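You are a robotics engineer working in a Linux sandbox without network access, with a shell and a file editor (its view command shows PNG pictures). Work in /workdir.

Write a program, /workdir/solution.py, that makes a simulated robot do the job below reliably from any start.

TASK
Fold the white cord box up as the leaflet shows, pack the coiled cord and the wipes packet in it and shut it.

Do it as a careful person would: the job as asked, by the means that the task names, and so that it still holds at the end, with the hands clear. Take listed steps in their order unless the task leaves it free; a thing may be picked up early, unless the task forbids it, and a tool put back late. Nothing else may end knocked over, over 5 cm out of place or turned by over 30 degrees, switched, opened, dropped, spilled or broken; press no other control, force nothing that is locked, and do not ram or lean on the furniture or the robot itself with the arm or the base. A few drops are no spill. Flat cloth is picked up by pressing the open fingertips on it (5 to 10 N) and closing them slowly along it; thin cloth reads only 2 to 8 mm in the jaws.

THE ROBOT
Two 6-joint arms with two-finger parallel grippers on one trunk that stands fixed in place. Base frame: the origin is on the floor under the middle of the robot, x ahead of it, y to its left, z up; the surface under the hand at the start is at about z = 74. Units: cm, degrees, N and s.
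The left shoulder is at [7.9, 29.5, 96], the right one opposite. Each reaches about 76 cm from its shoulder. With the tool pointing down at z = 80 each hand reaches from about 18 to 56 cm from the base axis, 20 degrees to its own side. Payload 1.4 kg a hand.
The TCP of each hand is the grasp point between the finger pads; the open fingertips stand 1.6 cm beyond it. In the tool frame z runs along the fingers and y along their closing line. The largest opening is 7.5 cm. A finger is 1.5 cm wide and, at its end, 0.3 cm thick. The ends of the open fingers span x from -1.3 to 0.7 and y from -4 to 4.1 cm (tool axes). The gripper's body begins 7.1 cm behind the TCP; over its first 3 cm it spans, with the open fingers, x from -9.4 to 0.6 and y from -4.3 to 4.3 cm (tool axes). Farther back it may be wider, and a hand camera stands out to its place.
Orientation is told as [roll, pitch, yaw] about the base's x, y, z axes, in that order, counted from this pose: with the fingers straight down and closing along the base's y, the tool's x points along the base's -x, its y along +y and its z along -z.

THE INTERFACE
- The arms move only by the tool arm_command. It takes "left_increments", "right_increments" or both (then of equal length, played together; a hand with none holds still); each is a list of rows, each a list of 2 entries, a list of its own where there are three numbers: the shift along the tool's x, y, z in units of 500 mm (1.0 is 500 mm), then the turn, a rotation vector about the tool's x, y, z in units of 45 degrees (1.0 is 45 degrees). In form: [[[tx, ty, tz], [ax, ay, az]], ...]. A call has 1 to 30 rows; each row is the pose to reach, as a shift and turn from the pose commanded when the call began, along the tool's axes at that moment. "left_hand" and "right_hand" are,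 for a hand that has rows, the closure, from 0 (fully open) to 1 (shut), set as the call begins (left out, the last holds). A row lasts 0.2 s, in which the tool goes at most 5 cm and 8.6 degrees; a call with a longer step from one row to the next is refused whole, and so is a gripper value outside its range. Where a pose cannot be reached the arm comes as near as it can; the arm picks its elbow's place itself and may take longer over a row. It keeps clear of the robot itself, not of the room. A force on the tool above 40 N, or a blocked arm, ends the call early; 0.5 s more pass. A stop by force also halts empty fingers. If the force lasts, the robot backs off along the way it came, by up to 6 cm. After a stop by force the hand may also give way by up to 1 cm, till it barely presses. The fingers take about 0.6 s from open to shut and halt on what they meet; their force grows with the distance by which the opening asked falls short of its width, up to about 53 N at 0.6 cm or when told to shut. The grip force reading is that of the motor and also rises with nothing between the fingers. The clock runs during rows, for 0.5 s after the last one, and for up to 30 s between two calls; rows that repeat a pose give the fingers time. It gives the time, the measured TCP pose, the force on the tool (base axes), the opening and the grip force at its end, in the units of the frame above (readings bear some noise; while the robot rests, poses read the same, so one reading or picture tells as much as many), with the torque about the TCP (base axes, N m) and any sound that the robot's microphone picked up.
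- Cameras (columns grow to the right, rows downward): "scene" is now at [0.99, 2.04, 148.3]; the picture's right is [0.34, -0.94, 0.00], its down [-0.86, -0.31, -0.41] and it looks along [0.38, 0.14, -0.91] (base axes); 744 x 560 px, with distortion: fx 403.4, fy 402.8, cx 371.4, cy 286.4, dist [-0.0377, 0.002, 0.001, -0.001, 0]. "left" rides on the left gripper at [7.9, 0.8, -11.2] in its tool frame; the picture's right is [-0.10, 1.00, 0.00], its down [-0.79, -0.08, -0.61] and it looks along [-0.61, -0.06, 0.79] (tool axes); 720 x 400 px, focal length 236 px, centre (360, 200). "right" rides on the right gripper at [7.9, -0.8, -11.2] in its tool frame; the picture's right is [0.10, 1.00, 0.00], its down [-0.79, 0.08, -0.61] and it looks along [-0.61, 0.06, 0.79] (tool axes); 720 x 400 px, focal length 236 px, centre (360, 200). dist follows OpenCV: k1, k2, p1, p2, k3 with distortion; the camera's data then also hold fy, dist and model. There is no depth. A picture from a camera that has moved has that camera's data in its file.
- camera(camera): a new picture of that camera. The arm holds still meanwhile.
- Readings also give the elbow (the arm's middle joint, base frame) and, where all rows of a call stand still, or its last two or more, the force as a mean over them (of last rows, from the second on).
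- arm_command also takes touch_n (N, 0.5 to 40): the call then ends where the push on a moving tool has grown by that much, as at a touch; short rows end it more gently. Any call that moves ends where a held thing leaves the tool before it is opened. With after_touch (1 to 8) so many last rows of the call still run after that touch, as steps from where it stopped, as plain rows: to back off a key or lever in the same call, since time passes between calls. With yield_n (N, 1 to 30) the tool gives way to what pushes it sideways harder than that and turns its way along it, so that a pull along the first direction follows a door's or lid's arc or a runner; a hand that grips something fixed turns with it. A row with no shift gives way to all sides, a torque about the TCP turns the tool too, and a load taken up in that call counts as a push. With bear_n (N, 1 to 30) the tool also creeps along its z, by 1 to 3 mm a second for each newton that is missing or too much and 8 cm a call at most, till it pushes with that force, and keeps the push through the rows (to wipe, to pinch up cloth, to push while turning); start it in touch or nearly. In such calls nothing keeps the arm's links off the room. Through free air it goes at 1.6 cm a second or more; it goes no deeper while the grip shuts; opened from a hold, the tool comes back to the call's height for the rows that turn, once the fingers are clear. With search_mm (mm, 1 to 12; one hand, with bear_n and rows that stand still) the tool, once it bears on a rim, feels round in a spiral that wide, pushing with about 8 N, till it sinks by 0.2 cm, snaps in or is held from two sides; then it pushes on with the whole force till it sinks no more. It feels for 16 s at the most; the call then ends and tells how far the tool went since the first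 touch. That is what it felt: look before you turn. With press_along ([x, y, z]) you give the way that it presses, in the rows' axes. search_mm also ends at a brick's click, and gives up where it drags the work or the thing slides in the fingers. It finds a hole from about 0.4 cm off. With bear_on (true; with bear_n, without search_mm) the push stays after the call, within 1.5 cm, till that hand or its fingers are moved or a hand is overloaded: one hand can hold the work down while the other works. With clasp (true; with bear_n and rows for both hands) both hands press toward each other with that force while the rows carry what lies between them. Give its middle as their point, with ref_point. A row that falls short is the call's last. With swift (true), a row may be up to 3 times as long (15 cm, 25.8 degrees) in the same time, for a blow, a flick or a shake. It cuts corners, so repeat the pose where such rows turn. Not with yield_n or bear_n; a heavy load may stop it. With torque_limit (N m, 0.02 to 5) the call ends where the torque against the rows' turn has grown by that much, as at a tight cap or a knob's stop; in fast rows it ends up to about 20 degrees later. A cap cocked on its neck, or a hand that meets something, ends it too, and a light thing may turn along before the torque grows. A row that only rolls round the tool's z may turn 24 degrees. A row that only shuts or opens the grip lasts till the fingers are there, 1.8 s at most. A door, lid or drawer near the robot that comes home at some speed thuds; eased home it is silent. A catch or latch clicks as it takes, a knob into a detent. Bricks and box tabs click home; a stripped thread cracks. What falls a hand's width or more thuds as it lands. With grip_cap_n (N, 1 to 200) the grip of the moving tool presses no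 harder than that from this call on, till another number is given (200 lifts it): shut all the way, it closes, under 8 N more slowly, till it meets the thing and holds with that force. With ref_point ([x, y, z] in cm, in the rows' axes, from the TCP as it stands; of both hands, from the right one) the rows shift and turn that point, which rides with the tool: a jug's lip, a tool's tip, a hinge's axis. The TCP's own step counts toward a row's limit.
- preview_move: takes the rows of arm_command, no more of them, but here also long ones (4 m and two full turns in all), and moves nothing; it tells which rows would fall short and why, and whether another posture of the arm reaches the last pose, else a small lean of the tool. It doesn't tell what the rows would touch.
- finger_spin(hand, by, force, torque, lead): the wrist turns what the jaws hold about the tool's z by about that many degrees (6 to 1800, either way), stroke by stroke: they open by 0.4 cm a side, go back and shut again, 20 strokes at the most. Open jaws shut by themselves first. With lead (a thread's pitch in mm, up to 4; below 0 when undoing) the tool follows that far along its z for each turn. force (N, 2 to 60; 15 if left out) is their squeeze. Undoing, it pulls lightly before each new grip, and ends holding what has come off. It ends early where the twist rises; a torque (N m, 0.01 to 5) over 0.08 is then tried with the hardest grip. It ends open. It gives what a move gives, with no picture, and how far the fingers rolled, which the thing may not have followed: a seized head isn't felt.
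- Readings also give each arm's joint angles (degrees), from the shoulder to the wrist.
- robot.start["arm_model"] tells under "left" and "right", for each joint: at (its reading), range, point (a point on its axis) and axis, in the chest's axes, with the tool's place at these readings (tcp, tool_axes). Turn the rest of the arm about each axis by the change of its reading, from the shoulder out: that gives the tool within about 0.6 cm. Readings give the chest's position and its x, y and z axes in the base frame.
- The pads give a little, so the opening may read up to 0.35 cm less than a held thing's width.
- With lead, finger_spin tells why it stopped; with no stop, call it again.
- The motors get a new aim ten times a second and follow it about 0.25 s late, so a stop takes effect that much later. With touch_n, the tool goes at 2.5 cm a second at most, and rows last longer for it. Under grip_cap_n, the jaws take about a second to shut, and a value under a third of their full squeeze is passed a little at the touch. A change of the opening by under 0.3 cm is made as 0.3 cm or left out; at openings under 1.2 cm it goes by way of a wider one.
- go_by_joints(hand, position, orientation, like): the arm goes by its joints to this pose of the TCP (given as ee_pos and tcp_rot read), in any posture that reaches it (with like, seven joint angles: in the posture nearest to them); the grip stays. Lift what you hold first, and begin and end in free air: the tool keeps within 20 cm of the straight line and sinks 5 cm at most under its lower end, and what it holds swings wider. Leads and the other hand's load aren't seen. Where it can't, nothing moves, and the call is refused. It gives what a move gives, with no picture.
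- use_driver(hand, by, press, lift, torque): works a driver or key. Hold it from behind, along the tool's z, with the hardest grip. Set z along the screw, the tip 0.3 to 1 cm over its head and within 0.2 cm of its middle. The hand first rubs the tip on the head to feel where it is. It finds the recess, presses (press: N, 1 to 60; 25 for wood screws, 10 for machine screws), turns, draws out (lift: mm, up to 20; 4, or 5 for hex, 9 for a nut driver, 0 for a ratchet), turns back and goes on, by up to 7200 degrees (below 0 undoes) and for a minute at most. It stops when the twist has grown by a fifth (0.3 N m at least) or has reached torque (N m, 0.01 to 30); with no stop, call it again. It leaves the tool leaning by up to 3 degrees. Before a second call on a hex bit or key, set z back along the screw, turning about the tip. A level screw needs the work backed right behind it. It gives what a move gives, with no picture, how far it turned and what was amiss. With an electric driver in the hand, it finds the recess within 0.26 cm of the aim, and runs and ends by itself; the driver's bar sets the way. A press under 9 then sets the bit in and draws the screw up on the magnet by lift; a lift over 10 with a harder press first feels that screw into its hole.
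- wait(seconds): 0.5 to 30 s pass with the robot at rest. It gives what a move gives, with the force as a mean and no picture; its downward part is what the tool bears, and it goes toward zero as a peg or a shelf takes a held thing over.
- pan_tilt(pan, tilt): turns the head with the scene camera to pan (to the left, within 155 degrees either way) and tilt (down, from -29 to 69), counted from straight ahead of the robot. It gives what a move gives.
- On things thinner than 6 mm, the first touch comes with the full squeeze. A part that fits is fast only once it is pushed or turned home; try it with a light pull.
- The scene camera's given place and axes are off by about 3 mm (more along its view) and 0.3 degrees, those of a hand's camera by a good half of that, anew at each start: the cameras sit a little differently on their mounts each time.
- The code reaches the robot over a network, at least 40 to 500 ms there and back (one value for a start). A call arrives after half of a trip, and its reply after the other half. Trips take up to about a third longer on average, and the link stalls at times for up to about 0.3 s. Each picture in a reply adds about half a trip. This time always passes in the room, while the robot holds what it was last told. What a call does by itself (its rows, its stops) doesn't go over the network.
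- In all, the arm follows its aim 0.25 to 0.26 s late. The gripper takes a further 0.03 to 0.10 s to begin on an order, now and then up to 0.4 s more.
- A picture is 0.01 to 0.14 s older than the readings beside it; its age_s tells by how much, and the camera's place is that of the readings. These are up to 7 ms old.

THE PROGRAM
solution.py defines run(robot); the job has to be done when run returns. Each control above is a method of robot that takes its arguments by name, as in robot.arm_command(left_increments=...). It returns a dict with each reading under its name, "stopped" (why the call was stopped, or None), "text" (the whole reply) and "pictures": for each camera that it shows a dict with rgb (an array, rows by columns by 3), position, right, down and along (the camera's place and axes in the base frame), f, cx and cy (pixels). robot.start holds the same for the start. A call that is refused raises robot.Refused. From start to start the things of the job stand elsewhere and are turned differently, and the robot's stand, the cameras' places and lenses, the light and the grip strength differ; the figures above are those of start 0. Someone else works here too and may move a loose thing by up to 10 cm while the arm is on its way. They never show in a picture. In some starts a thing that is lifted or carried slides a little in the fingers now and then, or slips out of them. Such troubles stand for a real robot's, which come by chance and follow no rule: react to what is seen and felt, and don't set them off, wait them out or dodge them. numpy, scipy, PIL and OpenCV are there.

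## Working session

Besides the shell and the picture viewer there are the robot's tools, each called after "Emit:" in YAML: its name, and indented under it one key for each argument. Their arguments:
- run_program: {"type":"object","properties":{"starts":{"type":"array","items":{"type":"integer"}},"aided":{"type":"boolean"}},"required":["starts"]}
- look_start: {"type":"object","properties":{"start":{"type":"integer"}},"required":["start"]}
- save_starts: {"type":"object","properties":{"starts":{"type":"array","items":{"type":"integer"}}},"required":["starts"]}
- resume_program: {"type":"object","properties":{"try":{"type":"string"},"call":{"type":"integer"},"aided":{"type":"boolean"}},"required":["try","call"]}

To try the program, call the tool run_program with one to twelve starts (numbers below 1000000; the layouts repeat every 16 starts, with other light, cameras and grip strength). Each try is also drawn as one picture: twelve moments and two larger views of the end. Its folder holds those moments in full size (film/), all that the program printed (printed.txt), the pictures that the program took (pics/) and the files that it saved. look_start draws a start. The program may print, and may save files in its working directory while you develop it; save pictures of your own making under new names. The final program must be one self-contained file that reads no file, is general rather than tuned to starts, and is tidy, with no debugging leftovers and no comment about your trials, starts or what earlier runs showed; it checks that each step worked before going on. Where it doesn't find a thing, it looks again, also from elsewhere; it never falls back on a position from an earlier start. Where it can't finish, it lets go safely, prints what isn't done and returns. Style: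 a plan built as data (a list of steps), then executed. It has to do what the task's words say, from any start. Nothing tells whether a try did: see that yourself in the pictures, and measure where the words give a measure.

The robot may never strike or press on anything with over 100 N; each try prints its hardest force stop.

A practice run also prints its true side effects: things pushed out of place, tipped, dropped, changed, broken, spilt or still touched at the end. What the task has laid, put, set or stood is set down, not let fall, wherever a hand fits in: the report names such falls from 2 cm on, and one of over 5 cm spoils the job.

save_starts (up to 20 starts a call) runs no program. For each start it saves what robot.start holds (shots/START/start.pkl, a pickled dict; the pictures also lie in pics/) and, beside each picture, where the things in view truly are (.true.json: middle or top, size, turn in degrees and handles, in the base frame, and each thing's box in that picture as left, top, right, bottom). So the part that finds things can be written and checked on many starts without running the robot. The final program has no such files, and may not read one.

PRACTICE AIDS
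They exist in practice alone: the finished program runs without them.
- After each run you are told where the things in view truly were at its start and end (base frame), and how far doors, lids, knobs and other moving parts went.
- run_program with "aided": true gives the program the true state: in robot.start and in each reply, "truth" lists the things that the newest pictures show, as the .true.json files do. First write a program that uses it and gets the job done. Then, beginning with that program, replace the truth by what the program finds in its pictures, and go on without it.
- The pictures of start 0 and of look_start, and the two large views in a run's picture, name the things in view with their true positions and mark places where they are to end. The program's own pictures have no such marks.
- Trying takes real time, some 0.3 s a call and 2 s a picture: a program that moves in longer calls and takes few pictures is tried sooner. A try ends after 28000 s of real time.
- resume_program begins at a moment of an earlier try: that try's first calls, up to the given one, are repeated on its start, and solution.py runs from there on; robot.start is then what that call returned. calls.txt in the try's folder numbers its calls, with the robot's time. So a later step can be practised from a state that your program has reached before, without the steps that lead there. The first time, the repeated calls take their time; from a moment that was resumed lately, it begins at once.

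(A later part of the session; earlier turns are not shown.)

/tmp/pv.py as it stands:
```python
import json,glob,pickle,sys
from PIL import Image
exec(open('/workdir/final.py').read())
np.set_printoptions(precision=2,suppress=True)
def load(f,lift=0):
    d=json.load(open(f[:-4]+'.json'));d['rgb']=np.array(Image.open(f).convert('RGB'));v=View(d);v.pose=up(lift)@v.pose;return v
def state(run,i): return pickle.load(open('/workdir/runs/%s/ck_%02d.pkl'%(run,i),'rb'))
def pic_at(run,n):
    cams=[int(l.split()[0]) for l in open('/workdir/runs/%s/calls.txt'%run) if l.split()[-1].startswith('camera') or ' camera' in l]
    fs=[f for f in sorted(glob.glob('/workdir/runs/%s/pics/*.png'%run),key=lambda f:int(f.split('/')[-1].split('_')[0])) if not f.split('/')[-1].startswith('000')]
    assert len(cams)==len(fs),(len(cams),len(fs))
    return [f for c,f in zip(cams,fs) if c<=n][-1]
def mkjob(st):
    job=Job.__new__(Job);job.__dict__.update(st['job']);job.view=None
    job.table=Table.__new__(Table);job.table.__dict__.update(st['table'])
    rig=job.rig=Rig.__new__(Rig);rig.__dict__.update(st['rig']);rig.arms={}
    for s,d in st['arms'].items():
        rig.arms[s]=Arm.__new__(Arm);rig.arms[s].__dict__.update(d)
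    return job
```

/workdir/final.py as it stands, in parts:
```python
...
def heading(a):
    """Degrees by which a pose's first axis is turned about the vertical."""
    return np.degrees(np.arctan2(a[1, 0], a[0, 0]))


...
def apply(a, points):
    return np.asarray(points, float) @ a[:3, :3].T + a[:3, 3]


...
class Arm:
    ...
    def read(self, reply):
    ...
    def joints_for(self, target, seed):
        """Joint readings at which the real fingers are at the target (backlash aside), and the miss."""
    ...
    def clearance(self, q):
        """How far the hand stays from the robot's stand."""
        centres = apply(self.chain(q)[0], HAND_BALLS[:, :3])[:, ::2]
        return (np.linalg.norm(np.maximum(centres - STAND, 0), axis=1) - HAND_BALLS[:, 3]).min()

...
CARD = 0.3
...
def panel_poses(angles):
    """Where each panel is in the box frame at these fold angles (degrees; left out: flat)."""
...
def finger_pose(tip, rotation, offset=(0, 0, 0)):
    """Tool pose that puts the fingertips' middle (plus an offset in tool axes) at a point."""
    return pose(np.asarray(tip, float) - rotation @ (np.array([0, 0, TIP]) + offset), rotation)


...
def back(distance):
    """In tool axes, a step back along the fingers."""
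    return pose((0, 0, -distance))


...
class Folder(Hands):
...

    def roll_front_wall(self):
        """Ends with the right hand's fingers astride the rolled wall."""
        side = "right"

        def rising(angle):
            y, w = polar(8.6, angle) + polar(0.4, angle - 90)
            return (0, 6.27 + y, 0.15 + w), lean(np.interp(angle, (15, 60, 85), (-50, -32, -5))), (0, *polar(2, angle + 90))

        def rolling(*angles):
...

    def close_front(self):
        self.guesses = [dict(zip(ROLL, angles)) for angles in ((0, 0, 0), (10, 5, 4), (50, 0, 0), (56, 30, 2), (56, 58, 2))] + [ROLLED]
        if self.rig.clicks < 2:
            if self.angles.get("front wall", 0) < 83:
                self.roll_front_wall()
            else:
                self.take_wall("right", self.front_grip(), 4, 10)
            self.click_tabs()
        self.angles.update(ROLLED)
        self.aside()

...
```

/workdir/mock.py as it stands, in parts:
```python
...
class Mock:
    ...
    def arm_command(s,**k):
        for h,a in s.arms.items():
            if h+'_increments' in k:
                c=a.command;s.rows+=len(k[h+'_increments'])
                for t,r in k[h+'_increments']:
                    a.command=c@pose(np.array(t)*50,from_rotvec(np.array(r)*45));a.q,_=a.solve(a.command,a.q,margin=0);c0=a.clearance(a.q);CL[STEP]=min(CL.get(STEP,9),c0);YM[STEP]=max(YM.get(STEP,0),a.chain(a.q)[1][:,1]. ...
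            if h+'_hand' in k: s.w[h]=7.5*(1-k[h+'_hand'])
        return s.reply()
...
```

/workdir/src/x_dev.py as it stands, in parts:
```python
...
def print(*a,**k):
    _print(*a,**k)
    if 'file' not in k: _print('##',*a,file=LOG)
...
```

```bash
cd /workdir; grep -A14 "fold_wing:1242" runs/079_start39/log.txt | cut -c1-1300 | tail -20
```

```text
458 fold_wing:1242  l(7.1 9.0 12.2) e(0.4 -0.3 -0.1) p(0 0 0) w0.22 | Ls89 Lf90 Rf90 Lb91 Rb90 F90 T81 I98 B64 D5 Rw115 | 43.6 -8.2 74.1 y97.8 t0
    Q [ 33.3  48.9  59.4  57.8  76.2 -72.2] sent [ 34.5  45.7  63.6  55.9  78.8 -77. ] [33.3, 49.0, 0.0, 59.3, 57.9, 76.2, -72.2] time: 784.2 / left_ee_pos: [49.21, 1.72, 87.18] / left_tcp_rot: [9.5, -17.1, -108.6] / left_ft_force: [10.2, -4.9, 1.8] / left_ft_torque: [-0.13, 0.55, -0.08] / left_gripper_width: 0.22 / left_grasp_force: 53.9 / left_joint angles: [33.3, 49.0, 0.0, 59.3, 57.9, 76.2, -72.2] / left_elbow: [24.32, 18.01, 113.29] / righ
459 fold_wing:1242  l(6.9 9.0 12.2) e(0.2 -0.3 -0.1) p(0 0 0) w0.22 | Ls89 Lf90 Rf90 Lb91 Rb90 F90 T81 I98 B64 D5 Rw120 | 43.6 -8.1 74.1 y98.0 t0
    Q [ 33.7  47.5  62.1  56.4  76.8 -76.2] sent [ 34.5  45.7  63.6  55.9  78.8 -77. ] [33.7, 47.5, 0.0, 62.1, 56.4, 76.8, -76.2] time: 785.1 / left_ee_pos: [49.03, 1.72, 87.18] / left_tcp_rot: [10.9, -15.8, -113.1] / left_ft_force: [11.8, -3.8, 2.0] / left_ft_torque: [-0.2, 0.75, -0.14] / left_gripper_width: 0.22 / left_grasp_force: 54.1 / left_joint angles: [33.7, 47.5, 0.0, 62.1, 56.4, 76.8, -76.2] / left_elbow: [23.9, 18.1, 113.81] / right_
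460 fold_wing:1244  l(5.9 10.9 11.7) e(0.2 0.6 -0.2) p(0 0 0) w0.22 | Ls89 Lf90 Rf90 Lb91 Rb90 F90 T81 I98 B59 D5 Rw149 P-17 | 43.6 -8.1 74.1 y98.3 t0
    Q [  35.7   33.8   90.2   37.    85.1 -104.7] sent [  36.8   32.2   91.6   35.9   86.  -109.6] [35.7, 33.8, 0.0, 90.1, 37.1, 85.0, -104.7] time: 787.9 / left_ee_pos: [47.69, 3.45, 86.57] / left_tcp_rot: [19.6, 0.2, -141.2] / left_ft_force: [9.3, -4.5, 0.3] / left_ft_torque: [-0.2, 1.1, 0.51] / left_gripper_width: 0.22 / left_grasp_force: 53.9 / left_joint angles: [35.7, 33.8, 0.0, 90.1, 37.1, 85.0, -104.7] / left_elbow: [19.6, 20.2, 117.89] / right_ee_p
    Q [  35.8   33.6   90.5   37.    85.4 -105.2] sent [  36.8   32.2   91.6   35.9   86.  -109.6] [35.8, 33.7, 0.0, 90.5, 36.9, 85.4, -105.2] 
462 fold_wing:1247  l(8.1 14.0 10.1) e(0.2 1.1 -0.7) p(0 0 0) w0.22 | Ls89 Rs89 Lf90 Rf90 Lb91 Rb90 F90 T81 I98 B45 D-5 Rw89 | 43.6 -8.0 74.1 y97.5 t0
    Q [ 20.7  41.9  80.9  37.2  57.3 -54.1] sent [ 20.8  42.4  80.8  34.4  54.7 -52.5] [20.7, 41.9, 0.0, 81.0, 37.1, 57.3, -54.1] time: 805.1 / left_ee_pos: [49.75, 7.08, 84.6] / left_tcp_rot: [-1.5, -37.7, -80.2] / left_ft_force: [-8.9, 3.9, -0.2] / left_ft_torque: [0.25, 0.12, -0.15] / left_gripper_width: 0.22 / left_grasp_force: 54.4 / left_joint angles: [20.7, 41.9, 0.0, 81.0, 37.1, 57.3, -54.1] / left_elbow: [24.4, 23.1, 115.59] / right_ee
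   SHORT 463 time: 806.6 / left_ee_pos: [49.73, 7.14, 84.61] / left_tcp_rot: [-1.5, -37.6, -80.2] / left_ft_force: [-0.1, -0.2, 0.4] / left_mean force: [-0.97, 0.29, -0.17] / left_ft_torque: [0.01, -0.05, -0.03] / left_gripper_width: 3.0 / left_grasp_force: 0.1 / left_joint angles: [20.7, 41.9, 0.0, 81.0, 37.2, 57.4, -54.1] / left_elbow: [24.3, 23.1, 115.72] / left hand out of reach, approached as far as the arm can: row 1 (row 1: the arm can't take that pose from this posture; short by 0.0 cm and 3.0 degrees) / right_ee_pos: [42.37, -8.22, 75.78] / right_tcp_rot: [29.1, 2.2, 6.5] / right_ft_force: [1.2, -1.0, 21.1] / right_mean force: [0.14, -0.71, 21.15] / right_ft_torque: [0.01, -0.11, -0.01] / right_gripper_width: 0.0 / right_grasp_force: 40.6 / right_joint angles: [18.7, 53.3, 0.0, 84.9, 37.2, 61.2, 14.0] / right_elbow: [27.91, -22.61, 111.78] / left joints allow a turn about the tool's z of: [60.0, -180.0] / chest position: [-0.03, -0.0, 95.99] / chest axes: [[1.0, 0.0, 0.0003], [0.0, 1.0, 0.0], [-0.0003, 0.0, 1.0]] / head pan, tilt: [3.1, 59.9] SENT {'left': array([ 20.8,  42.4,  80.8,  34.4,  54.7, -52.5]), 'right': array([18.9, 59.3, 87.8, 34.8, 71.1, 11.5])}
463 fold_wing:1248  l(8.1 14.0 10.1) e(0.2 1.1 -0.7) p(0 0 0) w3.00 | Ls89 Lf90 Rf90 Lb91 Rb90 F90 T81 I98 B44 D-2 Rw89 P-6 | 43.6 -8.0 74.1 y97.4 t0
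    Q [ 20.7  41.8  81.   37.3  57.4 -54.2] sent [ 20.8  42.4  80.8  34.4  54.7 -52.5] [20.7, 41.9, 0.0, 81.0, 37.2, 57.4, -54.1] time: 806.6 / left_ee_pos: [49.73, 7.14, 84.61] / left_tcp_rot: [-1.5, -37.6, -80.2] / left_ft_force: [-0.1, -0.2, 0.4] / left_mean force: [-0.97, 0.29, -0.17] / left_ft_torque: [0.01, -0.05, -0.03] / left_gripper_width: 3.0 / left_grasp_force: 0.1 / left_joint angles: [20.7, 41.9, 0.0, 81.0, 37.2, 57.4, -54.1] / lef
## Could not fold the lid's right wing: a move was cut short: left hand out of reach, approached as far as the arm can: row 1 (row 1: the arm can't take that pose from this posture; short by 0.0 cm and 3.0 degrees).
464 let_go:1601  l(8.1 14.0 10.1) e(0.0 0.0 0.0) p(0 0 0) w6.51 | Ls89 Lf90 Rf90 Lb91 Rb90 F90 T81 I98 B44 D-2 Rw89 P-6 | 43.6 -8.0 74.1 y97.4 t0
    Q [ 20.6  41.9  81.   37.3  57.4 -54.2] sent [ 20.8  42.4  80.8  34.4  54.7 -52.5] [20.6, 41.8, 0.0, 81.0, 37.2, 57.4, -54.1] time: 808.0 / left_ee_pos: [49.74, 7.16, 84.61] / left_tcp_rot: [-1.5, -37.6, -80.2] / left_ft_force: [0.1, -0.2, 0.0] / left_mean force: [-0.22, -0.15, -0.32] / left_ft_torque: [0.02, -0.02, -0.04] / left_gripper_width: 6.51 / left_grasp_force: 0.1 / left_joint angles: [20.6, 41.8, 0.0, 81.0, 37.2, 57.4, -54.1] / le
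465 let_go:1602>withdraw>retreat:950  l(8.8 17.3 15.6) e(0.7 -1.2 0.0) p(0 0 0) w6.51 | Ls89 Rs89 Lf90 Rf90 Lb91 Rb90 F90 T81 I98 B44 Rw89 P-6 | 43.6 -8.0 74.1 y97.5 t0
    Q [ 16.6  36.7  76.8  48.5  56.4 -58.4] sent [ 15.   33.9  78.4  50.   55.  -61.1] [16.6, 36.8, 0.0, 76.7, 48.5, 56.4, -58.3] time: 809.4 / left_ee_pos: [49.97, 10.59, 89.99] / left_tcp_rot: [-0.9, -37.6, -80.1] / left_ft_force: [-1.2, 0.4, -3.3] / left_ft_torque: [0.05, -0.08, 0.05] / left_gripper_width: 6.51 / left_grasp_force: 0.1 / left_joint angles: [16.6, 36.8, 0.0, 76.7, 48.5, 56.4, -58.3] / left_elbow: [23.1, 24.91, 117.08] / right_
```

```bash
cd /workdir; grep -A8 "==== step 15" runs/078_start40/log.txt | head -12 | cut -c1-200; cat > /tmp/w40.py <<'E'
exec(open('/tmp/pv.py').read())
import sys
for s in (40,32,33,34,35,36,38,43):
    j=mkjob(state('078_start%d'%s,15))
    self=j;side='left';name='lid flap';rest=j.angles['back wall'];now=0
    box=j.box
    def at(angle, back_wall):
        panel = box @ panel_poses({"back wall": back_wall, name: angle})[name]
        upward, across = panel[:3, 0], panel[:3, 1]
        return finger_pose(apply(panel, (23.9, 0, CARD / 2)), np.c_[across, np.cross(across, upward), -upward])
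    a=j.rig.arms['left'];q=a.q
    print(s,box[:2,3],heading(box),rest)
    for t in [at(30,rest)@back(8),at(0,rest)@back(5),at(0,rest),at(40,40),at(80,32),at(102,26),at(102,20),at(102,14)]:
        q,m=a.joints_for(t,q);print('   ',q,round(m,2),round(a.clearance(q),1),t[:3,3])
E
python3 /tmp/w40.py | head -30
```

```text
==== step 15 fold the lid's flap call 514 t 1397
515 LOC 43.4 -8.5 y98.7 Ls88 Rs89 Lf89 Rf82 Lb87 Rb90 F89 T75 I98 B39 D-1 Lw90 Rw87 || Ls89 F90 T81 I98 P-6 | 43.0 -8.0 74.1 y98.2 t0 C(46.7 41.0 74.8 y78 t0) W(51.5 -21.6 74.8 y0 t0)
515 THING wipes None ||  43.0 -8.0 74.1 y98.2 t0 C(46.7 41.0 74.8 y78 t0) W(51.5 -21.6 74.8 y0 t0)
517 THING wipes 50.8 -19.6 y-3 ||  43.0 -8.0 74.1 y98.2 t0 C(46.7 41.0 74.8 y78 t0) W(51.5 -21.6 74.8 y0 t0)
518 fold_flap:1256>hold>approach:981  r(-2.0 -0.3 7.9) e(-0.5 0.5 -0.1) p(0 0 0) w0.00 | Ls89 Rs89 Lb89 Rb91 F90 T81 I98 B40 Lw91 Rw88 P-6 | 43.0 -8.0 74.1 y98.5 t0
519 LOC 43.4 -8.5 y98.8 Ls88 Rs89 Lf89 Rf82 Lb87 Rb91 F89 T75 I98 B40 D-2 Lw90 Rw87 || Ls89 Rs89 Lb89 Rb91 F90 T81 I98 B40 Lw91 Rw88 P-6 | 43.0 -8.0 74.1 y98.5 t0 C(46.7 41.0 74.8 y78 t0) W(51.5 -21.6
520 fold_flap:1256>hold>hold_at_once:997  r(-2.0 -0.5 2.1) e(-0.5 0.3 0.1) p(0 0 0) w0.00 | Ls89 Rs89 Lb89 Rb91 F90 T81 I98 B40 Lw91 Rw88 | 43.0 -8.0 74.1 y98.5 t0
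521 fold_flap:1256>hold>hold_at_once:998  r(-1.8 -0.5 -0.1) e(-0.3 0.3 -0.4) p(0 0 -20) w0.00 | Ls89 Rs89 Lb89 Rb91 F90 T81 I98 B40 Lw91 Rw88 | 43.0 -8.0 74.1 y98.5 t0
522 LOC 43.4 -8.5 y98.9 Ls88 Rs89 Lf89 Rf82 Lb87 Rb90 F90 T74 I98 B40 D-2 Lw90 Rw87 || Ls89 Rs89 Lb89 Rb91 F90 T81 I98 B40 Lw91 Rw88 | 43.0 -8.0 74.1 y98.5 t0 C(46.7 41.0 74.8 y78 t0) W(51.5 -21.6 74.
--
==== step 15 fold the lid's flap call 534 t 1431
535 LOC 43.4 -8.5 y98.8 Ls88 Rs89 Lf89 Rf82 Lb87 Rb90 F90 T74 I98 B39 D1 Lw89 Rw88 P-0 || F90 T81 I98 P-3 | 43.0 -8.0 74.1 y98.3 t0 C(46.7 41.0 74.8 y78 t0) W(51.5 -21.6 74.8 y0 t0)
40 [43.43 -8.51] 98.72648004618749 39.43154275137993
    [13.49 24.37 84.9  64.64 70.24 22.53] 0.0 24.5 [39.99 13.9  94.83]
    [ -0.15  25.77 107.71  38.47  39.52  12.31] 0.0 17.1 [39.63 16.21 89.6 ]
    [  5.84  29.63 110.79  24.61  40.88  21.35] 0.0 15.8 [40.22 12.4  86.42]
    [21.82 34.26 84.6  57.87 80.59 29.85] 0.0 20.2 [40.51 10.49 87.61]
    [ 31.82  56.28  53.38  85.5  105.82  41.31] 0.51 19.4 [40.56 10.16 85.6 ]
    [ 35.36  68.74  32.23  85.5  115.74  48.65] 15.05 19.8 [40.55 10.24 83.69]
    [ 33.31  65.85  45.99  85.5  112.53  45.21] 3.15 17.8 [40.41 11.16 82.3 ]
    [ 31.22  59.2   60.28  79.42 108.94  41.54] 0.0 16.8 [40.29 11.93 80.83]
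32 [43.74 -8.06] 99.93604347217968 38.603633597172085
    [12.57 22.84 87.45 61.41 68.84 25.53] 0.0 24.3 [39.78 14.57 94.59]
    [ -1.12  24.43 110.46  34.22  38.15  15.78] 0.0 16.9 [39.39 16.8  89.32]
    [  4.95  28.54 113.28  20.28  39.64  24.92] 0.0 15.7 [40.06 12.95 86.2 ]
    [21.5  33.57 85.28 56.14 79.92 33.3 ] 0.0 20.5 [40.42 10.88 87.61]
    [ 31.36  56.6   52.39  85.5  104.64  44.66] 0.31 19.7 [40.48 10.54 85.6 ]
    [ 34.82  82.77   6.11  85.5  114.25  51.79] 12.02 22.6 [40.47 10.63 83.69]
    [ 32.83 115.5    4.5   85.5  111.41  50.32] 25.31 14.8 [40.31 11.55 82.3 ]
    [ 30.81 115.5    4.5   85.5  108.02  46.62] 23.88 15.6 [40.17 12.31 80.83]
33 [43.07 -7.89] 99.27168660049084 39.53428671525004
    [13.68 20.86 90.14 59.68 70.02 23.02] 0.0 23.4 [39.42 14.46 94.86]
    [ -0.26  22.56 112.9   32.8   39.24  12.81] 0.0 15.8 [39.04 16.77 89.63]
    [  5.97  26.72 115.91  18.61  40.75  22.08] 0.0 14.5 [39.66 12.96 86.45]
    [22.13 31.01 90.01 52.61 80.26 30.43] 0.0 19.1 [39.97 11.08 87.61]
    [ 32.23  52.23  60.84  80.62 105.14  42.03] 0.0 18.4 [40.03 10.75 85.6 ]
    [ 35.74  73.07  28.32  85.5  114.75  49.9 ] 9.47 19.5 [40.01 10.84 83.69]
    [ 33.72  61.31  55.05  85.35 111.7   45.98] 0.0 16.4 [39.86 11.75 82.3 ]
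    [ 31.62  55.59  67.11  73.7  108.21  42.27] 0.0 15.8 [39.74 12.52 80.83]
34 [43.13 -7.94] 98.56868699355874 38.04639630846302
    [14.19 19.71 92.32 56.47 71.82 21.91] 0.0 22.5 [39.68 14.97 94.43]
    [  0.4   23.2  113.65  30.25  41.06  11.4 ] 0.0 15.1 [39.35 17.16 89.14]
```

```bash
cd /workdir; cat mock.py; cat mockall.sh; grep -A75 "==== step 11" runs/078_start42/log.txt | head -75 | cut -c1-190 | sed 's/roll_front_wall/rfw/;s/close_front/cf/'
```

```text
import pickle,json,sys,time,traceback
src=open('final.py').read()
exec(src)
NEAR={1:26,6:30}
FAR=[61,74,63,67,69,67,78,69,62,63,69,64,69,64,63,69]
class Mock:
    class Refused(Exception): pass
    def __init__(s,st):
        s.start=st;s.arms={h:Arm(h,st) for h in HANDS};s.w={h:7.5 for h in HANDS};s.n=0;s.rows=0
    def reply(s):
        r={'stopped':None,'text':''};s.n+=1
        for h,a in s.arms.items():
            r[h+'_ee_pos']=a.command[:3,3];r[h+'_tcp_rot']=Rotation.from_matrix(a.command[:3,:3]@DOWN).as_euler('xyz',degrees=True)
            q=np.zeros(7);q[JOINTS]=a.q;r[h+'_joint angles']=q;r[h+'_gripper_width']=s.w[h];r[h+'_ft_force']=[0,0,0]
        return r
    def arm_command(s,**k):
        for h,a in s.arms.items():
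            if h+'_increments' in k:
                c=a.command;s.rows+=len(k[h+'_increments'])
                for t,r in k[h+'_increments']:
                    a.command=c@pose(np.array(t)*50,from_rotvec(np.array(r)*45));a.q,_=a.solve(a.command,a.q,margin=0);c0=a.clearance(a.q);CL[STEP]=min(CL.get(STEP,9),c0);YM[STEP]=max(YM.get(STEP,0),a.chain(a.q)[1][:,1].max())
            if h+'_hand' in k: s.w[h]=7.5*(1-k[h+'_hand'])
        return s.reply()
    def wait(s,**k): return s.reply()
_expect=expect
def expect(c,m):
    if 'reach' in m or 'follow' in m or 'clasp' in m: _expect(c,m)
def settle(self,*a,**k): pass
Rig.settle=settle;Rig.sight=lambda *a:True;Rig.hand_view=lambda *a:None
Rig.press_to=lambda self,side,tool,opening,limit,within=0:self.move({side:[Spot(tool)]},{side:opening})
RES={'side':80,'ear':80,'wing':88,'back wall':43}
def confirm(self,name,lo,hi):
    self.aside()
    if name=='front wall': self.angles.update(ROLLED)
    else: self.angles[name]=RES.get(name,RES.get(name.split()[-1]))
    self.angles.setdefault('lid',0)
Job.is_packed=lambda *a:True;Hands.confirm=confirm;Hands.locate=lambda s:None;Hands.measure=lambda s,n:10
Job.spot_thing=lambda s,n,v,l=0:(lambda f:f if -85<heading(f)<95 else f@flat_pose(0,0,180))(s.lying[n])
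_pd=Job.put_down
def put_down(s,name,tool,o):
    _pd(s,name,tool,o);tools=[tool];s.lying[name]=flat_pose(*(tools[-1]@inverse(s.g))[:2,3],heading(tools[-1]@inverse(s.g)),TABLE_Z);OUT.append('%s->%s'%(name[0],s.lying[name][:2,3].round().astype(int)))
Job.put_down=put_down
_pu=Job.pick_up
def pick_up(s,*a): s.g=_pu(s,*a);return s.g
Job.pick_up=pick_up
_cb=Job.carry_blank
def cb(s,g): _cb(s,g);OUT.append('carry->%s %.0f'%(s.box[:2,3].round().astype(int),heading(s.box)))
Job.carry_blank=cb
Job.cord_in_box=lambda s:(0.5,-3.8)
RIGHT={8:-20,9:-20}
for s in map(int,sys.argv[1:]) if sys.argv[1:] else range(16):
    st=pickle.load(open(f'shots/{s}/start.pkl','rb'));tr={t['name']:t for t in json.load(open(f'shots/{s}/pics/000_scene.true.json'))['things']}
    for c in HANDS: tr={**{t['name']:t for t in json.load(open(f'shots/{s}/pics/000_{c}.true.json'))['things']},**tr}
    STEP=0;CL={};YM={};job=Job(Mock(st));OUT=[];t0=time.time()
    job.rig.move({side: [Spot(ASIDE[side])] for side in HANDS}, step=4)
    b=tr['white cord box'];job.box=flat_pose(*b['centre'][:2],(b['yaw']+90+180)%360-180,TABLE_Z)
    job.lying={n:flat_pose(*tr[k]['centre'][:2],tr[k]['yaw'],TABLE_Z) for n,k in(('cord','coiled cord'),('wipes','wipes packet'))}
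    table=job.table=Table.__new__(Table);table.near=NEAR.get(s,20);table.far=FAR[s];table.right=RIGHT.get(s,min(-24,job.lying['wipes'][1,3]-5))
    def find_mat(v): return (MAP[...,0]>table.near)&(MAP[...,0]<table.far)&(MAP[...,1]>table.right)&(MAP[...,1]<48)
    import inspect,textwrap
    job.places=working_places(table)
    CL={}
    for STEP,st in enumerate(PLAN[1:],1):
        try:
            if st[1]: job.arrange(st[1])
            st[2](job,*st[3:])
        except Failure as e:
            OUT.append('FAIL[%s: %s @%s]'%(st[0],e,[f.lineno for f in traceback.extract_tb(e.__traceback__)][1:3]));job.let_go()
            job.angles.update(ROLLED if 'roll the' in st[0] else {'back wall':43,'lid':0} if 'raise' in st[0] else {})
    print(s,job.rig.robot.n,job.rig.robot.rows,'%.0fs'%(time.time()-t0),' '.join(OUT),{k:round(float(v),1) for k,v in CL.items() if v<1},'Y',{k:round(float(v)) for k,v in YM.items() if v>40},flush=True)
python3 mock.py 0 1 2 3 4 5 6 7 > /tmp/m1.txt 2>&1 & python3 mock.py 8 9 10 11 12 13 14 15 > /tmp/m2.txt 2>&1; wait; cat /tmp/m1.txt /tmp/m2.txt | cut -c1-${W:-300}
==== step 11 roll the front wall over the ears till its tabs click call 285 t 852
286 LOC 33.6 -1.1 y89.7 Ls81 Rs81 Lf85 Rf85 Lb86 Rb88 ||  | 33.6 -0.9 74.2 y0.0 t0 C(47.0 41.1 74.8 y-101 t0) W(53.1 -27.6 74.8 y0 t0)
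287 cf:1176>rfw>reach_under_front:1104  r(1.7 19.6 2.0) e(-0.3 0.6 -0.5) p(0 0 0) w0.00 | Ls81 Rs82 Lf84 Rf84 Lb88 Rb90 | 33.6 -0.9 74.2 y89.7 t0
288 reach_under_front:1106>take_wall>approach:981  l(8.5 1.8 8.0) e(-0.1 -0.2 -0.2) p(0 0 0) w3.49 | Ls81 Rs82 Lf84 Rf84 Lb88 Rb90 | 33.6 -0.9 74.2 y89.6 t0
289 LOC 33.6 -1.1 y89.7 Ls81 Rs81 Lf85 Rf85 Lb86 Rb89 F1 T0 I1 || Ls81 Rs82 Lf84 Rf84 Lb88 Rb90 | 33.6 -0.9 74.2 y89.6 t0 W(53.1 -27.6 74.8 y0 t0)
290 rfw:1131>reach_under_front>take_wall:1004  l(8.0 2.1 2.1) e(-0.5 0.1 -0.1) p(0 0 0) w3.49 | Ls81 Rs82 Lf84 Rf84 Lb88 Rb90 | 33.6 -0.9 74.2 y89.6 t0
291 rfw:1131>reach_under_front>take_wall:1005  l(8.7 2.0 1.9) e(0.1 0.0 -0.3) p(0 0 0) w3.49 | Ls81 Rs82 Lf84 Rf84 Lb88 Rb90 | 33.6 -0.9 74.2 y89.6 t0
292 rfw:1131>reach_under_front>take_wall:1005  l(8.4 2.0 1.9) e(-0.1 -0.0 -0.2) p(0 0 0) w3.49 | Ls81 Rs82 Lf84 Rf84 Lb88 Rb90 | 33.6 -0.9 74.2 y89.6 t0
293 rfw:1131>reach_under_front>take_wall:1005  l(8.7 2.0 2.4) e(0.2 -0.0 0.2) p(0 0 0) w3.49 | Ls81 Rs82 Lf84 Rf84 Lb88 Rb90 | 33.6 -0.9 74.2 y89.6 t0
294 rfw:1131>reach_under_front>take_wall:1005  l(8.5 1.9 2.1) e(-0.1 -0.1 -0.0) p(0 0 0) w3.49 | Ls81 Rs82 Lf84 Rf84 Lb88 Rb90 | 33.6 -0.9 74.2 y89.6 t0
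295 rfw:1131>reach_under_front>take_wall:1006  l(8.5 1.9 2.0) e(-0.1 -0.1 -0.1) p(0 0 0) w0.22 | Ls81 Rs86 Lf84 Rf84 Lb88 Rb90 | 33.5 -0.9 74.2 y89.6 t0
296 cf:1176>rfw>reach_under_front:1108  l(6.6 2.2 6.5) e(-0.7 0.2 -0.3) p(0 0 0) w0.22 | Ls81 Rs87 Lf84 Rf84 Lb88 Rb90 | 32.2 -0.5 76.6 y88.8 t13
297 cf:1176>rfw>reach_under_front:1109  r(1.7 14.1 0.8) e(-0.3 0.1 -0.2) p(0 0 0) w0.00 | Ls81 Rs88 Lf84 Rf84 Lb88 Rb90 | 32.8 -0.5 76.6 y89.4 t14
298 cf:1176>rfw>reach_under_front:1110  l(8.6 2.3 3.3) e(0.2 0.3 -0.0) p(0 0 0) w0.22 | Ls81 Rs86 Lf84 Rf84 Lb88 Rb90 F8 T4 I4 | 33.6 -0.5 74.8 y89.4 t4
299 cf:1176>rfw>reach_under_front:1111  l(8.5 2.2 3.3) e(0.2 0.2 0.0) p(0 0 0) w2.99 | Ls81 Rs82 Lf84 Rf84 Lb88 Rb90 F2 T2 I2 B2 D2 | 33.5 -0.3 74.9 y89.2 t4
300 hold_at_once:996>rise>retreat:950  l(9.0 1.9 8.0) e(0.6 -0.1 -0.0) p(0 0 0) w2.99 | Ls81 Rs82 Lf84 Rf84 Lb88 Rb90 F2 T2 I2 B2 D2 | 33.5 -0.3 74.9 y89.2 t4
301 cf:1176>rfw>hold_at_once:997  l(-2.2 0.5 1.5) e(-0.7 0.3 -0.5) p(0 0 0) w0.00 | Ls81 Rs82 Lf84 Rf84 Lb88 Rb90 F2 T2 I2 B2 D2 | 33.5 -0.2 74.9 y89.2 t4
302 cf:1176>rfw>hold_at_once:998  l(-1.8 0.6 -0.2) e(-0.3 0.4 -0.5) p(0 0 -20) w0.00 | Ls81 Rs82 Lf84 Rf84 Lb88 Rb90 F9 T5 I4 | 33.5 -0.1 74.1 y89.2 t0
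303 LOC 33.4 -0.3 y89.3 Ls81 Rs82 Lf86 Rf85 Lb86 Rb89 F10 T4 I3 || Ls81 Rs82 Lf84 Rf84 Lb88 Rb90 F9 T5 I4 | 33.5 -0.1 74.1 y89.2 t0 W(53.1 -27.6 74.8 y0 t0)
304 cf:1176>rfw:1134  r(0.6 6.6 8.9) e(0.6 -1.1 0.2) p(-0 -2 0) w0.00 | Ls80 Rs81 Lf88 Rf88 Lb88 Rb90 F82 T7 I6 | 33.5 -0.1 74.1 y89.2 t0
305 cf:1176>rfw:1135  r(0.4 9.2 8.9) e(0.4 -0.9 0.2) p(-0 -2 0) w5.83 | Ls80 Rs81 Lf92 Rf90 Lb88 Rb90 F86 T6 I5 | 33.5 -0.1 74.1 y89.2 t0
306 cf:1176>rfw>press:1129  r(0.3 7.4 8.5) e(0.3 -0.2 0.3) p(-0 -2 0) w5.83 | Ls80 Rs80 Lf105 Rf106 Lb88 Rb90 F93 T12 I10 | 33.5 -0.1 74.1 y89.2 t0
307 cf:1176>rfw>press:1129  r(0.2 7.4 8.5) e(0.2 -0.2 0.2) p(-0 -2 -1) w5.83 | Ls80 Rs80 Lf105 Rf106 Lb88 Rb90 F93 T12 I10 | 33.5 -0.1 74.1 y89.2 t0
308 cf:1176>rfw>press:1129  r(0.1 7.5 8.2) e(0.1 -0.0 -0.1) p(-1 -2 -2) w5.83 | Ls80 Rs80 Lf105 Rf106 Lb88 Rb90 F93 T12 I10 | 33.5 -0.1 74.1 y89.2 t0
309 cf:1176>rfw>press:1129  r(0.1 6.6 7.8) e(0.1 0.2 0.2) p(-1 -2 -2) w5.80 | Ls80 Rs80 Lf114 Rf116 Lb88 Rb90 F94 T21 I13 | 33.5 -0.1 74.1 y89.2 t0
310 cf:1176>rfw>press:1129  r(0.0 6.3 7.6) e(0.0 -0.1 0.0) p(-1 -2 -3) w5.80 | Ls80 Rs80 Lf116 Rf118 Lb88 Rb90 F94 T25 I13 | 33.5 -0.1 74.1 y89.2 t0
311 cf:1176>rfw>press:1129  r(0.0 5.4 6.6) e(0.0 -0.1 -0.2) p(-1 -2 -3) w5.83 | Ls80 Rs80 Lf116 Rf118 Lb88 Rb90 F94 T44 I13 | 33.5 -0.1 74.1 y89.2 t0
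312 cf:1176>rfw>press:1129  r(0.0 5.0 5.8) e(0.0 -0.1 -0.1) p(-1 -2 -3) w5.83 | Ls79 Rs80 Lf116 Rf118 Lb88 Rb90 F94 T58 I13 | 33.5 -0.1 74.1 y89.2 t0
313 cf:1176>rfw>press:1129  r(0.0 5.0 5.6) e(0.0 -0.7 0.1) p(-1 -2 -3) w5.83 | Ls80 Rs79 Lf116 Rf118 Lb88 Rb90 F94 T59 I13 | 33.5 -0.1 74.1 y89.2 t0
314 cf:1176>rfw>press:1129  r(0.0 5.1 5.6) e(0.0 -0.5 0.1) p(-0 -1 -5) w5.83 | Ls80 Rs79 Lf116 Rf116 Lb88 Rb90 F94 T60 I13 | 33.5 -0.1 74.1 y89.2 t0
315 cf:1176>rfw>press:1129  r(0.0 5.3 5.7) e(0.0 -0.3 0.2) p(-0 0 -5) w5.83 | Ls80 Rs79 Lf114 Rf115 Lb88 Rb90 F93 T60 I12 | 33.5 -0.1 74.1 y89.2 t0
316 cf:1176>rfw>press:1129  r(0.1 5.3 5.6) e(0.1 -0.3 0.1) p(0 2 -5) w5.83 | Ls80 Rs79 Lf114 Rf114 Lb88 Rb90 F93 T61 I12 | 33.5 -0.1 74.1 y89.2 t0
317 cf:1176>rfw>press:1129  r(0.2 5.5 5.6) e(0.2 -0.2 0.1) p(0 2 -5) w5.83 | Ls81 Rs80 Lf114 Rf114 Lb88 Rb90 F92 T63 I12 | 33.5 -0.1 74.1 y89.2 t0
318 cf:1176>rfw>press:1129  r(0.2 6.1 5.3) e(0.2 -0.3 0.0) p(0 2 -5) w5.87 | Ls83 Rs84 Lf105 Rf104 Lb88 Rb90 F83 T76 I12 | 33.5 -0.1 74.1 y89.2 t0
319 cf:1176>rfw>press:1129  r(0.1 6.7 5.1) e(0.1 0.3 -0.1) p(0 2 -5) w5.83 | Ls85 Rs85 Lf98 Rf97 Lb88 Rb90 F77 T82 I12 | 33.5 -0.1 74.1 y89.2 t0
320 cf:1176>rfw>press:1129  r(0.1 6.6 5.3) e(0.1 0.2 0.1) p(-0 2 -5) w5.83 | Ls85 Rs85 Lf97 Rf96 Lb88 Rb90 F76 T83 I11 | 33.5 -0.1 74.1 y89.2 t0
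321 cf:1176>rfw>press:1129  r(0.1 7.3 5.0) e(0.1 0.1 0.1) p(-0 2 -5) w5.83 | Ls87 Rs88 Lf93 Rf91 Lb88 Rb90 F69 T91 I11 | 33.5 -0.1 74.1 y89.2 t0
322 cf:1176>rfw>press:1129  r(0.2 7.8 4.8) e(0.2 -0.2 0.2) p(-0 2 -5) w5.87 | Ls90 Rs90 Lf90 Rf88 Lb88 Rb90 F63 T97 I11 | 33.5 -0.1 74.1 y89.2 t0
323 cf:1176>rfw>press:1129  r(0.1 7.8 4.6) e(0.1 -0.1 0.0) p(-0 2 -6) w5.87 | Ls90 Rs90 Lf90 Rf88 Lb88 Rb90 F63 T98 I11 | 33.5 -0.1 74.1 y89.2 t0
325 cf:1176>rfw:1145  r(-0.1 7.5 7.3) e(-0.1 0.3 -0.2) p(0 0 0) w5.83 | Ls82 Rs82 Lf89 Rf88 Lb88 Rb90 F72 T65 I2 | 33.5 -0.1 74.1 y89.4 t0
326 cf:1176>rfw>press:1129  r(-0.1 6.6 6.4) e(-0.1 0.4 0.0) p(0 0 0) w5.83 | Ls82 Rs82 Lf89 Rf88 Lb88 Rb90 F75 T77 I3 | 33.5 -0.1 74.1 y89.4 t0
327 cf:1176>rfw>press:1129  r(-0.1 6.2 6.4) e(-0.1 -0.0 0.0) p(0 -1 -1) w5.83 | Ls82 Rs82 Lf92 Rf91 Lb88 Rb90 F78 T76 I3 | 33.5 -0.1 74.1 y89.4 t0
328 cf:1176>rfw>press:1129  r(-0.1 5.2 5.3) e(-0.1 -0.6 0.2) p(0 -1 -1) w5.83 | Ls85 Rs85 Lf102 Rf100 Lb88 Rb90 F86 T79 I6 | 33.5 -0.1 74.1 y89.4 t0
329 cf:1176>rfw>press:1129  r(0.0 5.5 5.3) e(0.0 -0.3 0.1) p(0 0 -2) w5.83 | Ls85 Rs85 Lf101 Rf100 Lb88 Rb90 F85 T80 I6 | 33.5 -0.1 74.1 y89.4 t0
330 cf:1176>rfw>press:1129  r(-0.0 5.4 4.4) e(-0.0 -0.2 0.3) p(0 0 -2) w5.83 | Ls90 Rs90 Lf99 Rf97 Lb88 Rb90 F83 T93 I7 | 33.5 -0.1 74.1 y89.4 t0
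331 cf:1176>rfw>press:1129  r(-0.0 5.5 4.1) e(-0.0 -0.2 -0.0) p(1 0 -3) w5.83 | Ls91 Rs91 Lf99 Rf97 Lb88 Rb90 F84 T95 I8 | 33.5 -0.1 74.1 y89.2 t0
332 cf:1176>rfw>press:1129  r(0.1 4.7 4.0) e(0.1 -0.1 0.7) p(1 0 -3) w4.10 | Ls91 Rs91 Lf98 Rf96 Lb88 Rb90 F83 T94 I12 | 33.5 -0.1 74.1 y89.2 t0
333 cf:1176>rfw>press:1129  r(-0.0 4.7 3.9) e(-0.0 -0.1 0.5) p(1 -0 -7) w4.10 | Ls92 Rs91 Lf99 Rf97 Lb88 Rb90 F84 T93 I14 | 33.5 -0.1 74.1 y89.2 t0
334 cf:1176>rfw>press:1129  r(-0.0 4.7 3.7) e(-0.0 -0.1 0.4) p(1 -0 -10) w4.07 | Ls92 Rs92 Lf99 Rf97 Lb88 Rb90 F84 T92 I16 | 33.5 -0.1 74.1 y89.2 t0
335 cf:1176>rfw>press:1129  r(-0.0 4.7 3.6) e(-0.0 -0.1 0.3) p(1 -1 -12) w4.03 | Ls92 Rs92 Lf98 Rf97 Lb88 Rb90 F84 T91 I19 | 33.5 -0.1 74.1 y89.2 t0
336 cf:1176>rfw>press:1129  r(-0.0 4.7 3.5) e(-0.0 -0.1 0.2) p(1 -1 -13) w4.03 | Ls92 Rs92 Lf98 Rf97 Lb88 Rb90 F84 T89 I24 | 33.5 -0.1 74.1 y89.2 t0
337 cf:1176>rfw>press:1129  r(0.1 4.8 3.3) e(0.1 -0.2 0.7) p(1 -1 -13) w3.92 | Ls92 Rs92 Lf97 Rf96 Lb88 Rb90 F85 T86 I31 | 33.5 -0.1 74.1 y89.2 t0
338 cf:1176>rfw>press:1129  r(-0.1 5.4 -0.0) e(-0.1 0.4 -2.5) p(1 -2 -17) w3.74 | Ls90 Rs90 Lf90 Rf90 Lb88 Rb90 F90 T98 I56 | 33.5 -0.1 74.1 y89.2 t0
339 cf:1176>rfw>press:1129  r(0.0 4.6 1.0) e(0.0 -0.3 -1.6) p(1 1 -6) w3.82 | Ls90 Rs90 Lf90 Rf90 Lb88 Rb90 F88 T94 I46 | 33.5 -0.1 74.1 y89.2 t0
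340 cf:1176>rfw>press:1129  r(0.0 4.7 1.1) e(0.0 -0.3 -1.4) p(1 3 2) w3.85 | Ls90 Rs90 Lf90 Rf90 Lb88 Rb90 F88 T93 I46 | 33.5 -0.1 74.1 y89.2 t0
341 cf:1176>rfw>press:1129  r(0.0 4.8 1.3) e(0.0 -0.2 -1.3) p(0 5 2) w3.82 | Ls90 Rs90 Lf90 Rf90 Lb88 Rb90 F88 T92 I48 | 33.5 -0.1 74.1 y89.2 t0
   STOP 342 stopped in row 2 (right hand): the held thing left the tool; the commanded pose is now the measured one
342 cf:1176>rfw>press:1129  r(-0.1 5.4 1.6) e(-0.1 0.1 -0.3) p(0 5 2) w3.17 | Ls90 Rs90 Lf90 Rf90 Lb88 Rb90 F88 T96 I55 | 33.5 -0.1 74.1 y89.2 t0
343 cf:1176>rfw>press:1129  l(-1.7 -0.3 -0.2) e(-0.4 0.3 -0.5) p(0 0 -20) w0.00 r(-0.2 5.8 1.4) e(-0.2 0.6 -0.5) p(0 5 2) w3.20 | Ls90 Rs90 Lf90 Rf90 Lb88 Rb90 F89 T96 I
344 cf:1176>rfw>press:1129  r(-0.1 5.5 1.9) e(-0.1 0.3 0.0) p(0 5 2) w3.20 | Ls90 Rs90 Lf90 Rf90 Lb88 Rb90 F88 T96 I53 | 33.5 -0.1 74.1 y89.2 t0
345 cf:1176>rfw>press:1129  r(-0.2 5.9 1.6) e(-0.2 0.3 0.1) p(0 5 2) w2.63 | Ls90 Rs90 Lf90 Rf90 Lb88 Rb90 F89 T97 I62 | 33.5 -0.1 74.1 y89.0 t0
346 cf:1176>rfw>press:1129  r(-0.1 5.8 1.7) e(-0.1 0.3 0.2) p(0 4 -0) w2.63 | Ls90 Rs90 Lf90 Rf90 Lb88 Rb90 F89 T97 I62 | 33.5 -0.1 74.1 y89.0 t0
347 cf:1176>rfw>press:1129  r(-0.2 5.8 1.6) e(-0.2 0.2 0.1) p(0 3 -1) w2.63 | Ls90 Rs90 Lf90 Rf90 Lb88 Rb90 F89 T97 I62 | 33.5 -0.1 74.1 y89.0 t0
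348 cf:1176>rfw>press:1129  r(-0.1 5.6 1.6) e(-0.1 0.0 0.1) p(0 3 -2) w2.59 | Ls90 Rs90 Lf90 Rf90 Lb88 Rb90 F89 T97 I60 | 33.5 -0.1 74.1 y89.0 t0
350 cf:1176>rfw>ease:943  r(-0.0 5.1 1.7) e(-0.0 -0.4 0.2) p(0 0 0) w2.59 | Ls90 Rs90 Lf90 Rf90 Lb88 Rb90 F88 T96 I54 | 33.5 -0.1 74.1 y89.0 t0
351 withdraw:959>retreat>ease:943  l(-1.6 -0.5 0.0) e(-0.3 0.0 -0.3) p(0 0 0) w0.00 | Ls90 Rs90 Lf90 Rf90 Lb88 Rb90 F88 T96 I54 | 33.5 -0.1 74.1 y89.0 t0
## Could not roll the front wall over the ears till its tabs click: a move was cut short: left hand out of reach, approached as far as the arm can: row 7 (row 7: the arm would meet the other
352 let_go:1602>withdraw>retreat:950  l(-1.6 3.2 5.7) e(0.0 0.0 -0.3) p(0 0 0) w0.00 | Ls90 Rs90 Lf90 Rf90 Lb88 Rb90 F88 T96 I54 | 33.5 -0.1 74.1 y89.0 t0
353 let_go:1601  r(0.0 5.1 1.6) e(0.1 0.0 -0.0) p(0 0 0) w6.12 | Ls82 Rs82 Lf89 Rf89 Lb88 Rb90 F60 T58 I33 | 33.5 0.2 74.2 y89.2 t0
354 let_go:1602>withdraw>retreat:950  r(0.2 5.3 8.5) e(0.2 -0.2 -0.1) p(0 0 0) w6.12 | Ls81 Rs82 Lf89 Rf89 Lb88 Rb90 F54 T58 I33 | 33.6 0.4 74.2 y89.6 t0
355 aside:975>rise>retreat:950  l(-1.5 3.2 7.9) e(0.1 0.0 -0.1) p(0 0 0) w0.00 | Ls81 Rs82 Lf89 Rf89 Lb88 Rb90 F54 T58 I33 | 33.6 0.4 74.2 y89.6 t0
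356 let_go:1603>aside:977  l(-3.4 34.7 25.1) e(0.4 -0.5 0.7) p(0 0 0) w0.00 r(-2.7 34.8 24.7) e(0.3 0.1 0.3) p(0 0 0) w6.12 | Lb88 F54 T58 I33 | 33.6 0.4 74.2 y89.5 t0
==== end 11 False Lb88 F54 T58 I33 | 33.6 0.4 74.2 y89.5 t0 W(53.1 -27.6 74.8 y0 t0)
##   at call 358 Lb88 F54 T58 I33 | 33.6 0.4 74.2 y89.5 t0
==== step 11 roll the front wall over the ears till its tabs click call 358 t 975
```

```bash
cd /workdir; cat > solution.py <<'E'
import re
def run(robot):
    def show(tag,r,h='left'):
        print(tag,r[h+'_ee_pos'],r[h+'_tcp_rot'],r['stopped'],re.findall(r'.*(?:out of reach|commanded).*',r['text']))
    z=[[0,0,0],[0,0,0]]
    show('start',robot.start if 'stopped' in robot.start else {**robot.start,'stopped':None,'text':''})
    r=robot.arm_command(left_increments=[[[-0.08*i,0,0],[0,0,0]] for i in range(1,8)]);show('far',r)
    r=robot.arm_command(left_increments=[z,z]);show('zero',r)
    r=robot.arm_command(left_increments=[[[0.08*i,0,0],[0,0,0]] for i in range(1,8)]);show('back',r)
    r=robot.arm_command(left_increments=[z,z]);show('zero',r)
    r=robot.arm_command(left_increments=[[[0,-0.05*i,0],[0,0,0]] for i in range(1,10)]);show('meet',r)
    r=robot.arm_command(left_increments=[z,z]);show('zero',r)
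    r=robot.arm_command(left_increments=[[[0,0.05*i,0],[0,0,0]] for i in range(1,10)]);show('back',r)
E
```

```text
(no output)
```

Emit:
run_program:
  starts: [0]
  aided: true

```text
start 0: the program ran to its end; ended at 12 s after 7 calls; force stops 0; side effects: none; picture: runs/080_start0/film.png
truly, at the start (base frame, cm): white cord box middle [41.3, 10.5, 74.1], turned -25.0 degrees; coiled cord middle [23.4, 23.4, 74.8], turned -84.0 degrees; white cord box inside top [41.4, 10.6, 74.3], turned -25.0 degrees; wipes packet middle [29.8, -12.3, 74.8], turned -50.0 degrees; white cord box inner wall middle [35.4, -2.2, 74.1], turned to 0.0 degrees (shut 90.0, open 0.0); white cord box wall top middle [36.5, 0.2, 74.1], turned to -0.0 degrees (shut 90.0, open 0.0); white cord box left back ear middle [35.2, 22.8, 74.1], turned to 0.0 degrees (shut 90.0, open 0.0); white cord box left front ear middle [27.8, 7.0, 74.1], turned to -0.0 degrees (shut 90.0, open 0.0); white cord box front wall middle [37.7, 2.7, 74.1], turned to -0.0 degrees (shut 90.0, open 0.0); white cord box left side middle [31.5, 15.0, 74.1], turned to -0.0 degrees (shut 90.0, open 0.0); white cord box left lid wing middle [39.7, 30.0, 74.1], turned to 0.0 degrees (shut 90.0, open 0.0); white cord box back wall middle [44.9, 18.3, 74.1], turned to -0.0 degrees (shut 90.0, open 0.0); white cord box lid middle [48.3, 25.7, 74.1], turned to -0.0 degrees (shut 90.0, open 0.0); white cord box right front ear middle [47.3, -2.1, 74.1], turned to -0.0 degrees (shut 90.0, open 0.0); white cord box lid flap middle [51.6, 32.6, 74.1], turned to 0.0 degrees (shut 90.0, open 0.0); white cord box right back ear middle [54.7, 13.7, 74.1], turned to 0.0 degrees (shut 90.0, open 0.0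)
truly, at the end (base frame, cm): white cord box middle [41.3, 10.5, 74.1], turned -25.0 degrees; coiled cord middle [23.4, 23.4, 74.8], turned -84.0 degrees; white cord box inside top [41.4, 10.6, 74.3], turned -25.0 degrees; wipes packet middle [29.8, -12.3, 74.8], turned -50.0 degrees; white cord box inner wall middle [35.4, -2.2, 74.1], turned to 0.0 degrees (shut 90.0, open 0.0); white cord box wall top middle [36.5, 0.2, 74.1], turned to -0.0 degrees (shut 90.0, open 0.0); white cord box left front ear middle [27.8, 7.0, 74.1], turned to -0.0 degrees (shut 90.0, open 0.0); white cord box front wall middle [37.7, 2.7, 74.1], turned to -0.0 degrees (shut 90.0, open 0.0); white cord box right front ear middle [47.3, -2.1, 74.1], turned to -0.0 degrees (shut 90.0, open 0.0); white cord box left side middle [31.5, 15.0, 74.1], turned to -0.0 degrees (shut 90.0, open 0.0); white cord box left back ear middle [35.2, 22.8, 74.1], turned to 0.0 degrees (shut 90.0, open 0.0); white cord box right side middle [51.1, 6.0, 74.1], turned to -0.0 degrees (shut 90.0, open 0.0); white cord box left lid wing middle [39.7, 30.0, 74.1], turned to 0.0 degrees (shut 90.0, open 0.0); white cord box back wall middle [44.9, 18.3, 74.1], turned to -0.0 degrees (shut 90.0, open 0.0); white cord box right back ear middle [54.7, 13.7, 74.1], turned to 0.0 degrees (shut 90.0, open 0.0); orange patch cord middle [29.3, -41.0, 74.2]
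truly, parts that move: white cord box inner wall turns from 90 (shut) to 0 (open) degrees: 0 at the start, 0 to 0 on the way, 0 at the end; white cord box wall top turns from 90 (shut) to 0 (open) degrees: -0 at the start, -0 to -0 on the way, -0 at the end; white cord box left back ear turns from 90 (shut) to 0 (open) degrees: 0 at the start, 0 to 0 on the way, 0 at the end; white cord box left front ear turns from 90 (shut) to 0 (open) degrees: -0 at the start, -0 to -0 on the way, -0 at the end; white cord box front wall turns from 90 (shut) to 0 (open) degrees: -0 at the start, -0 to -0 on the way, -0 at the end; white cord box left side turns from 90 (shut) to 0 (open) degrees: -0 at the start, -0 to -0 on the way, -0 at the end; white cord box left lid wing turns from 90 (shut) to 0 (open) degrees: 0 at the start, 0 to 0 on the way, 0 at the end; white cord box back wall turns from 90 (shut) to 0 (open) degrees: -0 at the start, -0 to -0 on the way, -0 at the end
start [32.72, 22.31, 100.12] [0.1, -0.3, -0.3] None []
far [41.03, 22.0, 100.09] [-0.1, -1.5, 0.1] None ['left hand out of reach, approached as far as the arm can: row 3 (row 3: joint 4 at its end (1 is at the shoulder); short by 3.7 cm and 0.0 degrees)']
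zero [40.81, 22.1, 100.13] [0.0, -1.0, -0.1] None []
back [13.84, 22.23, 100.02] [-1.2, -1.6, -2.3] None []
zero [13.48, 22.17, 100.01] [-0.9, -1.0, -0.5] None []
meet [12.96, 0.44, 99.74] [-0.1, 0.0, -1.0] None []
zero [12.99, 0.24, 99.81] [-0.3, -0.1, -0.6] None []
back [13.49, 21.93, 99.9] [-0.7, -1.5, 1.9] None []
```

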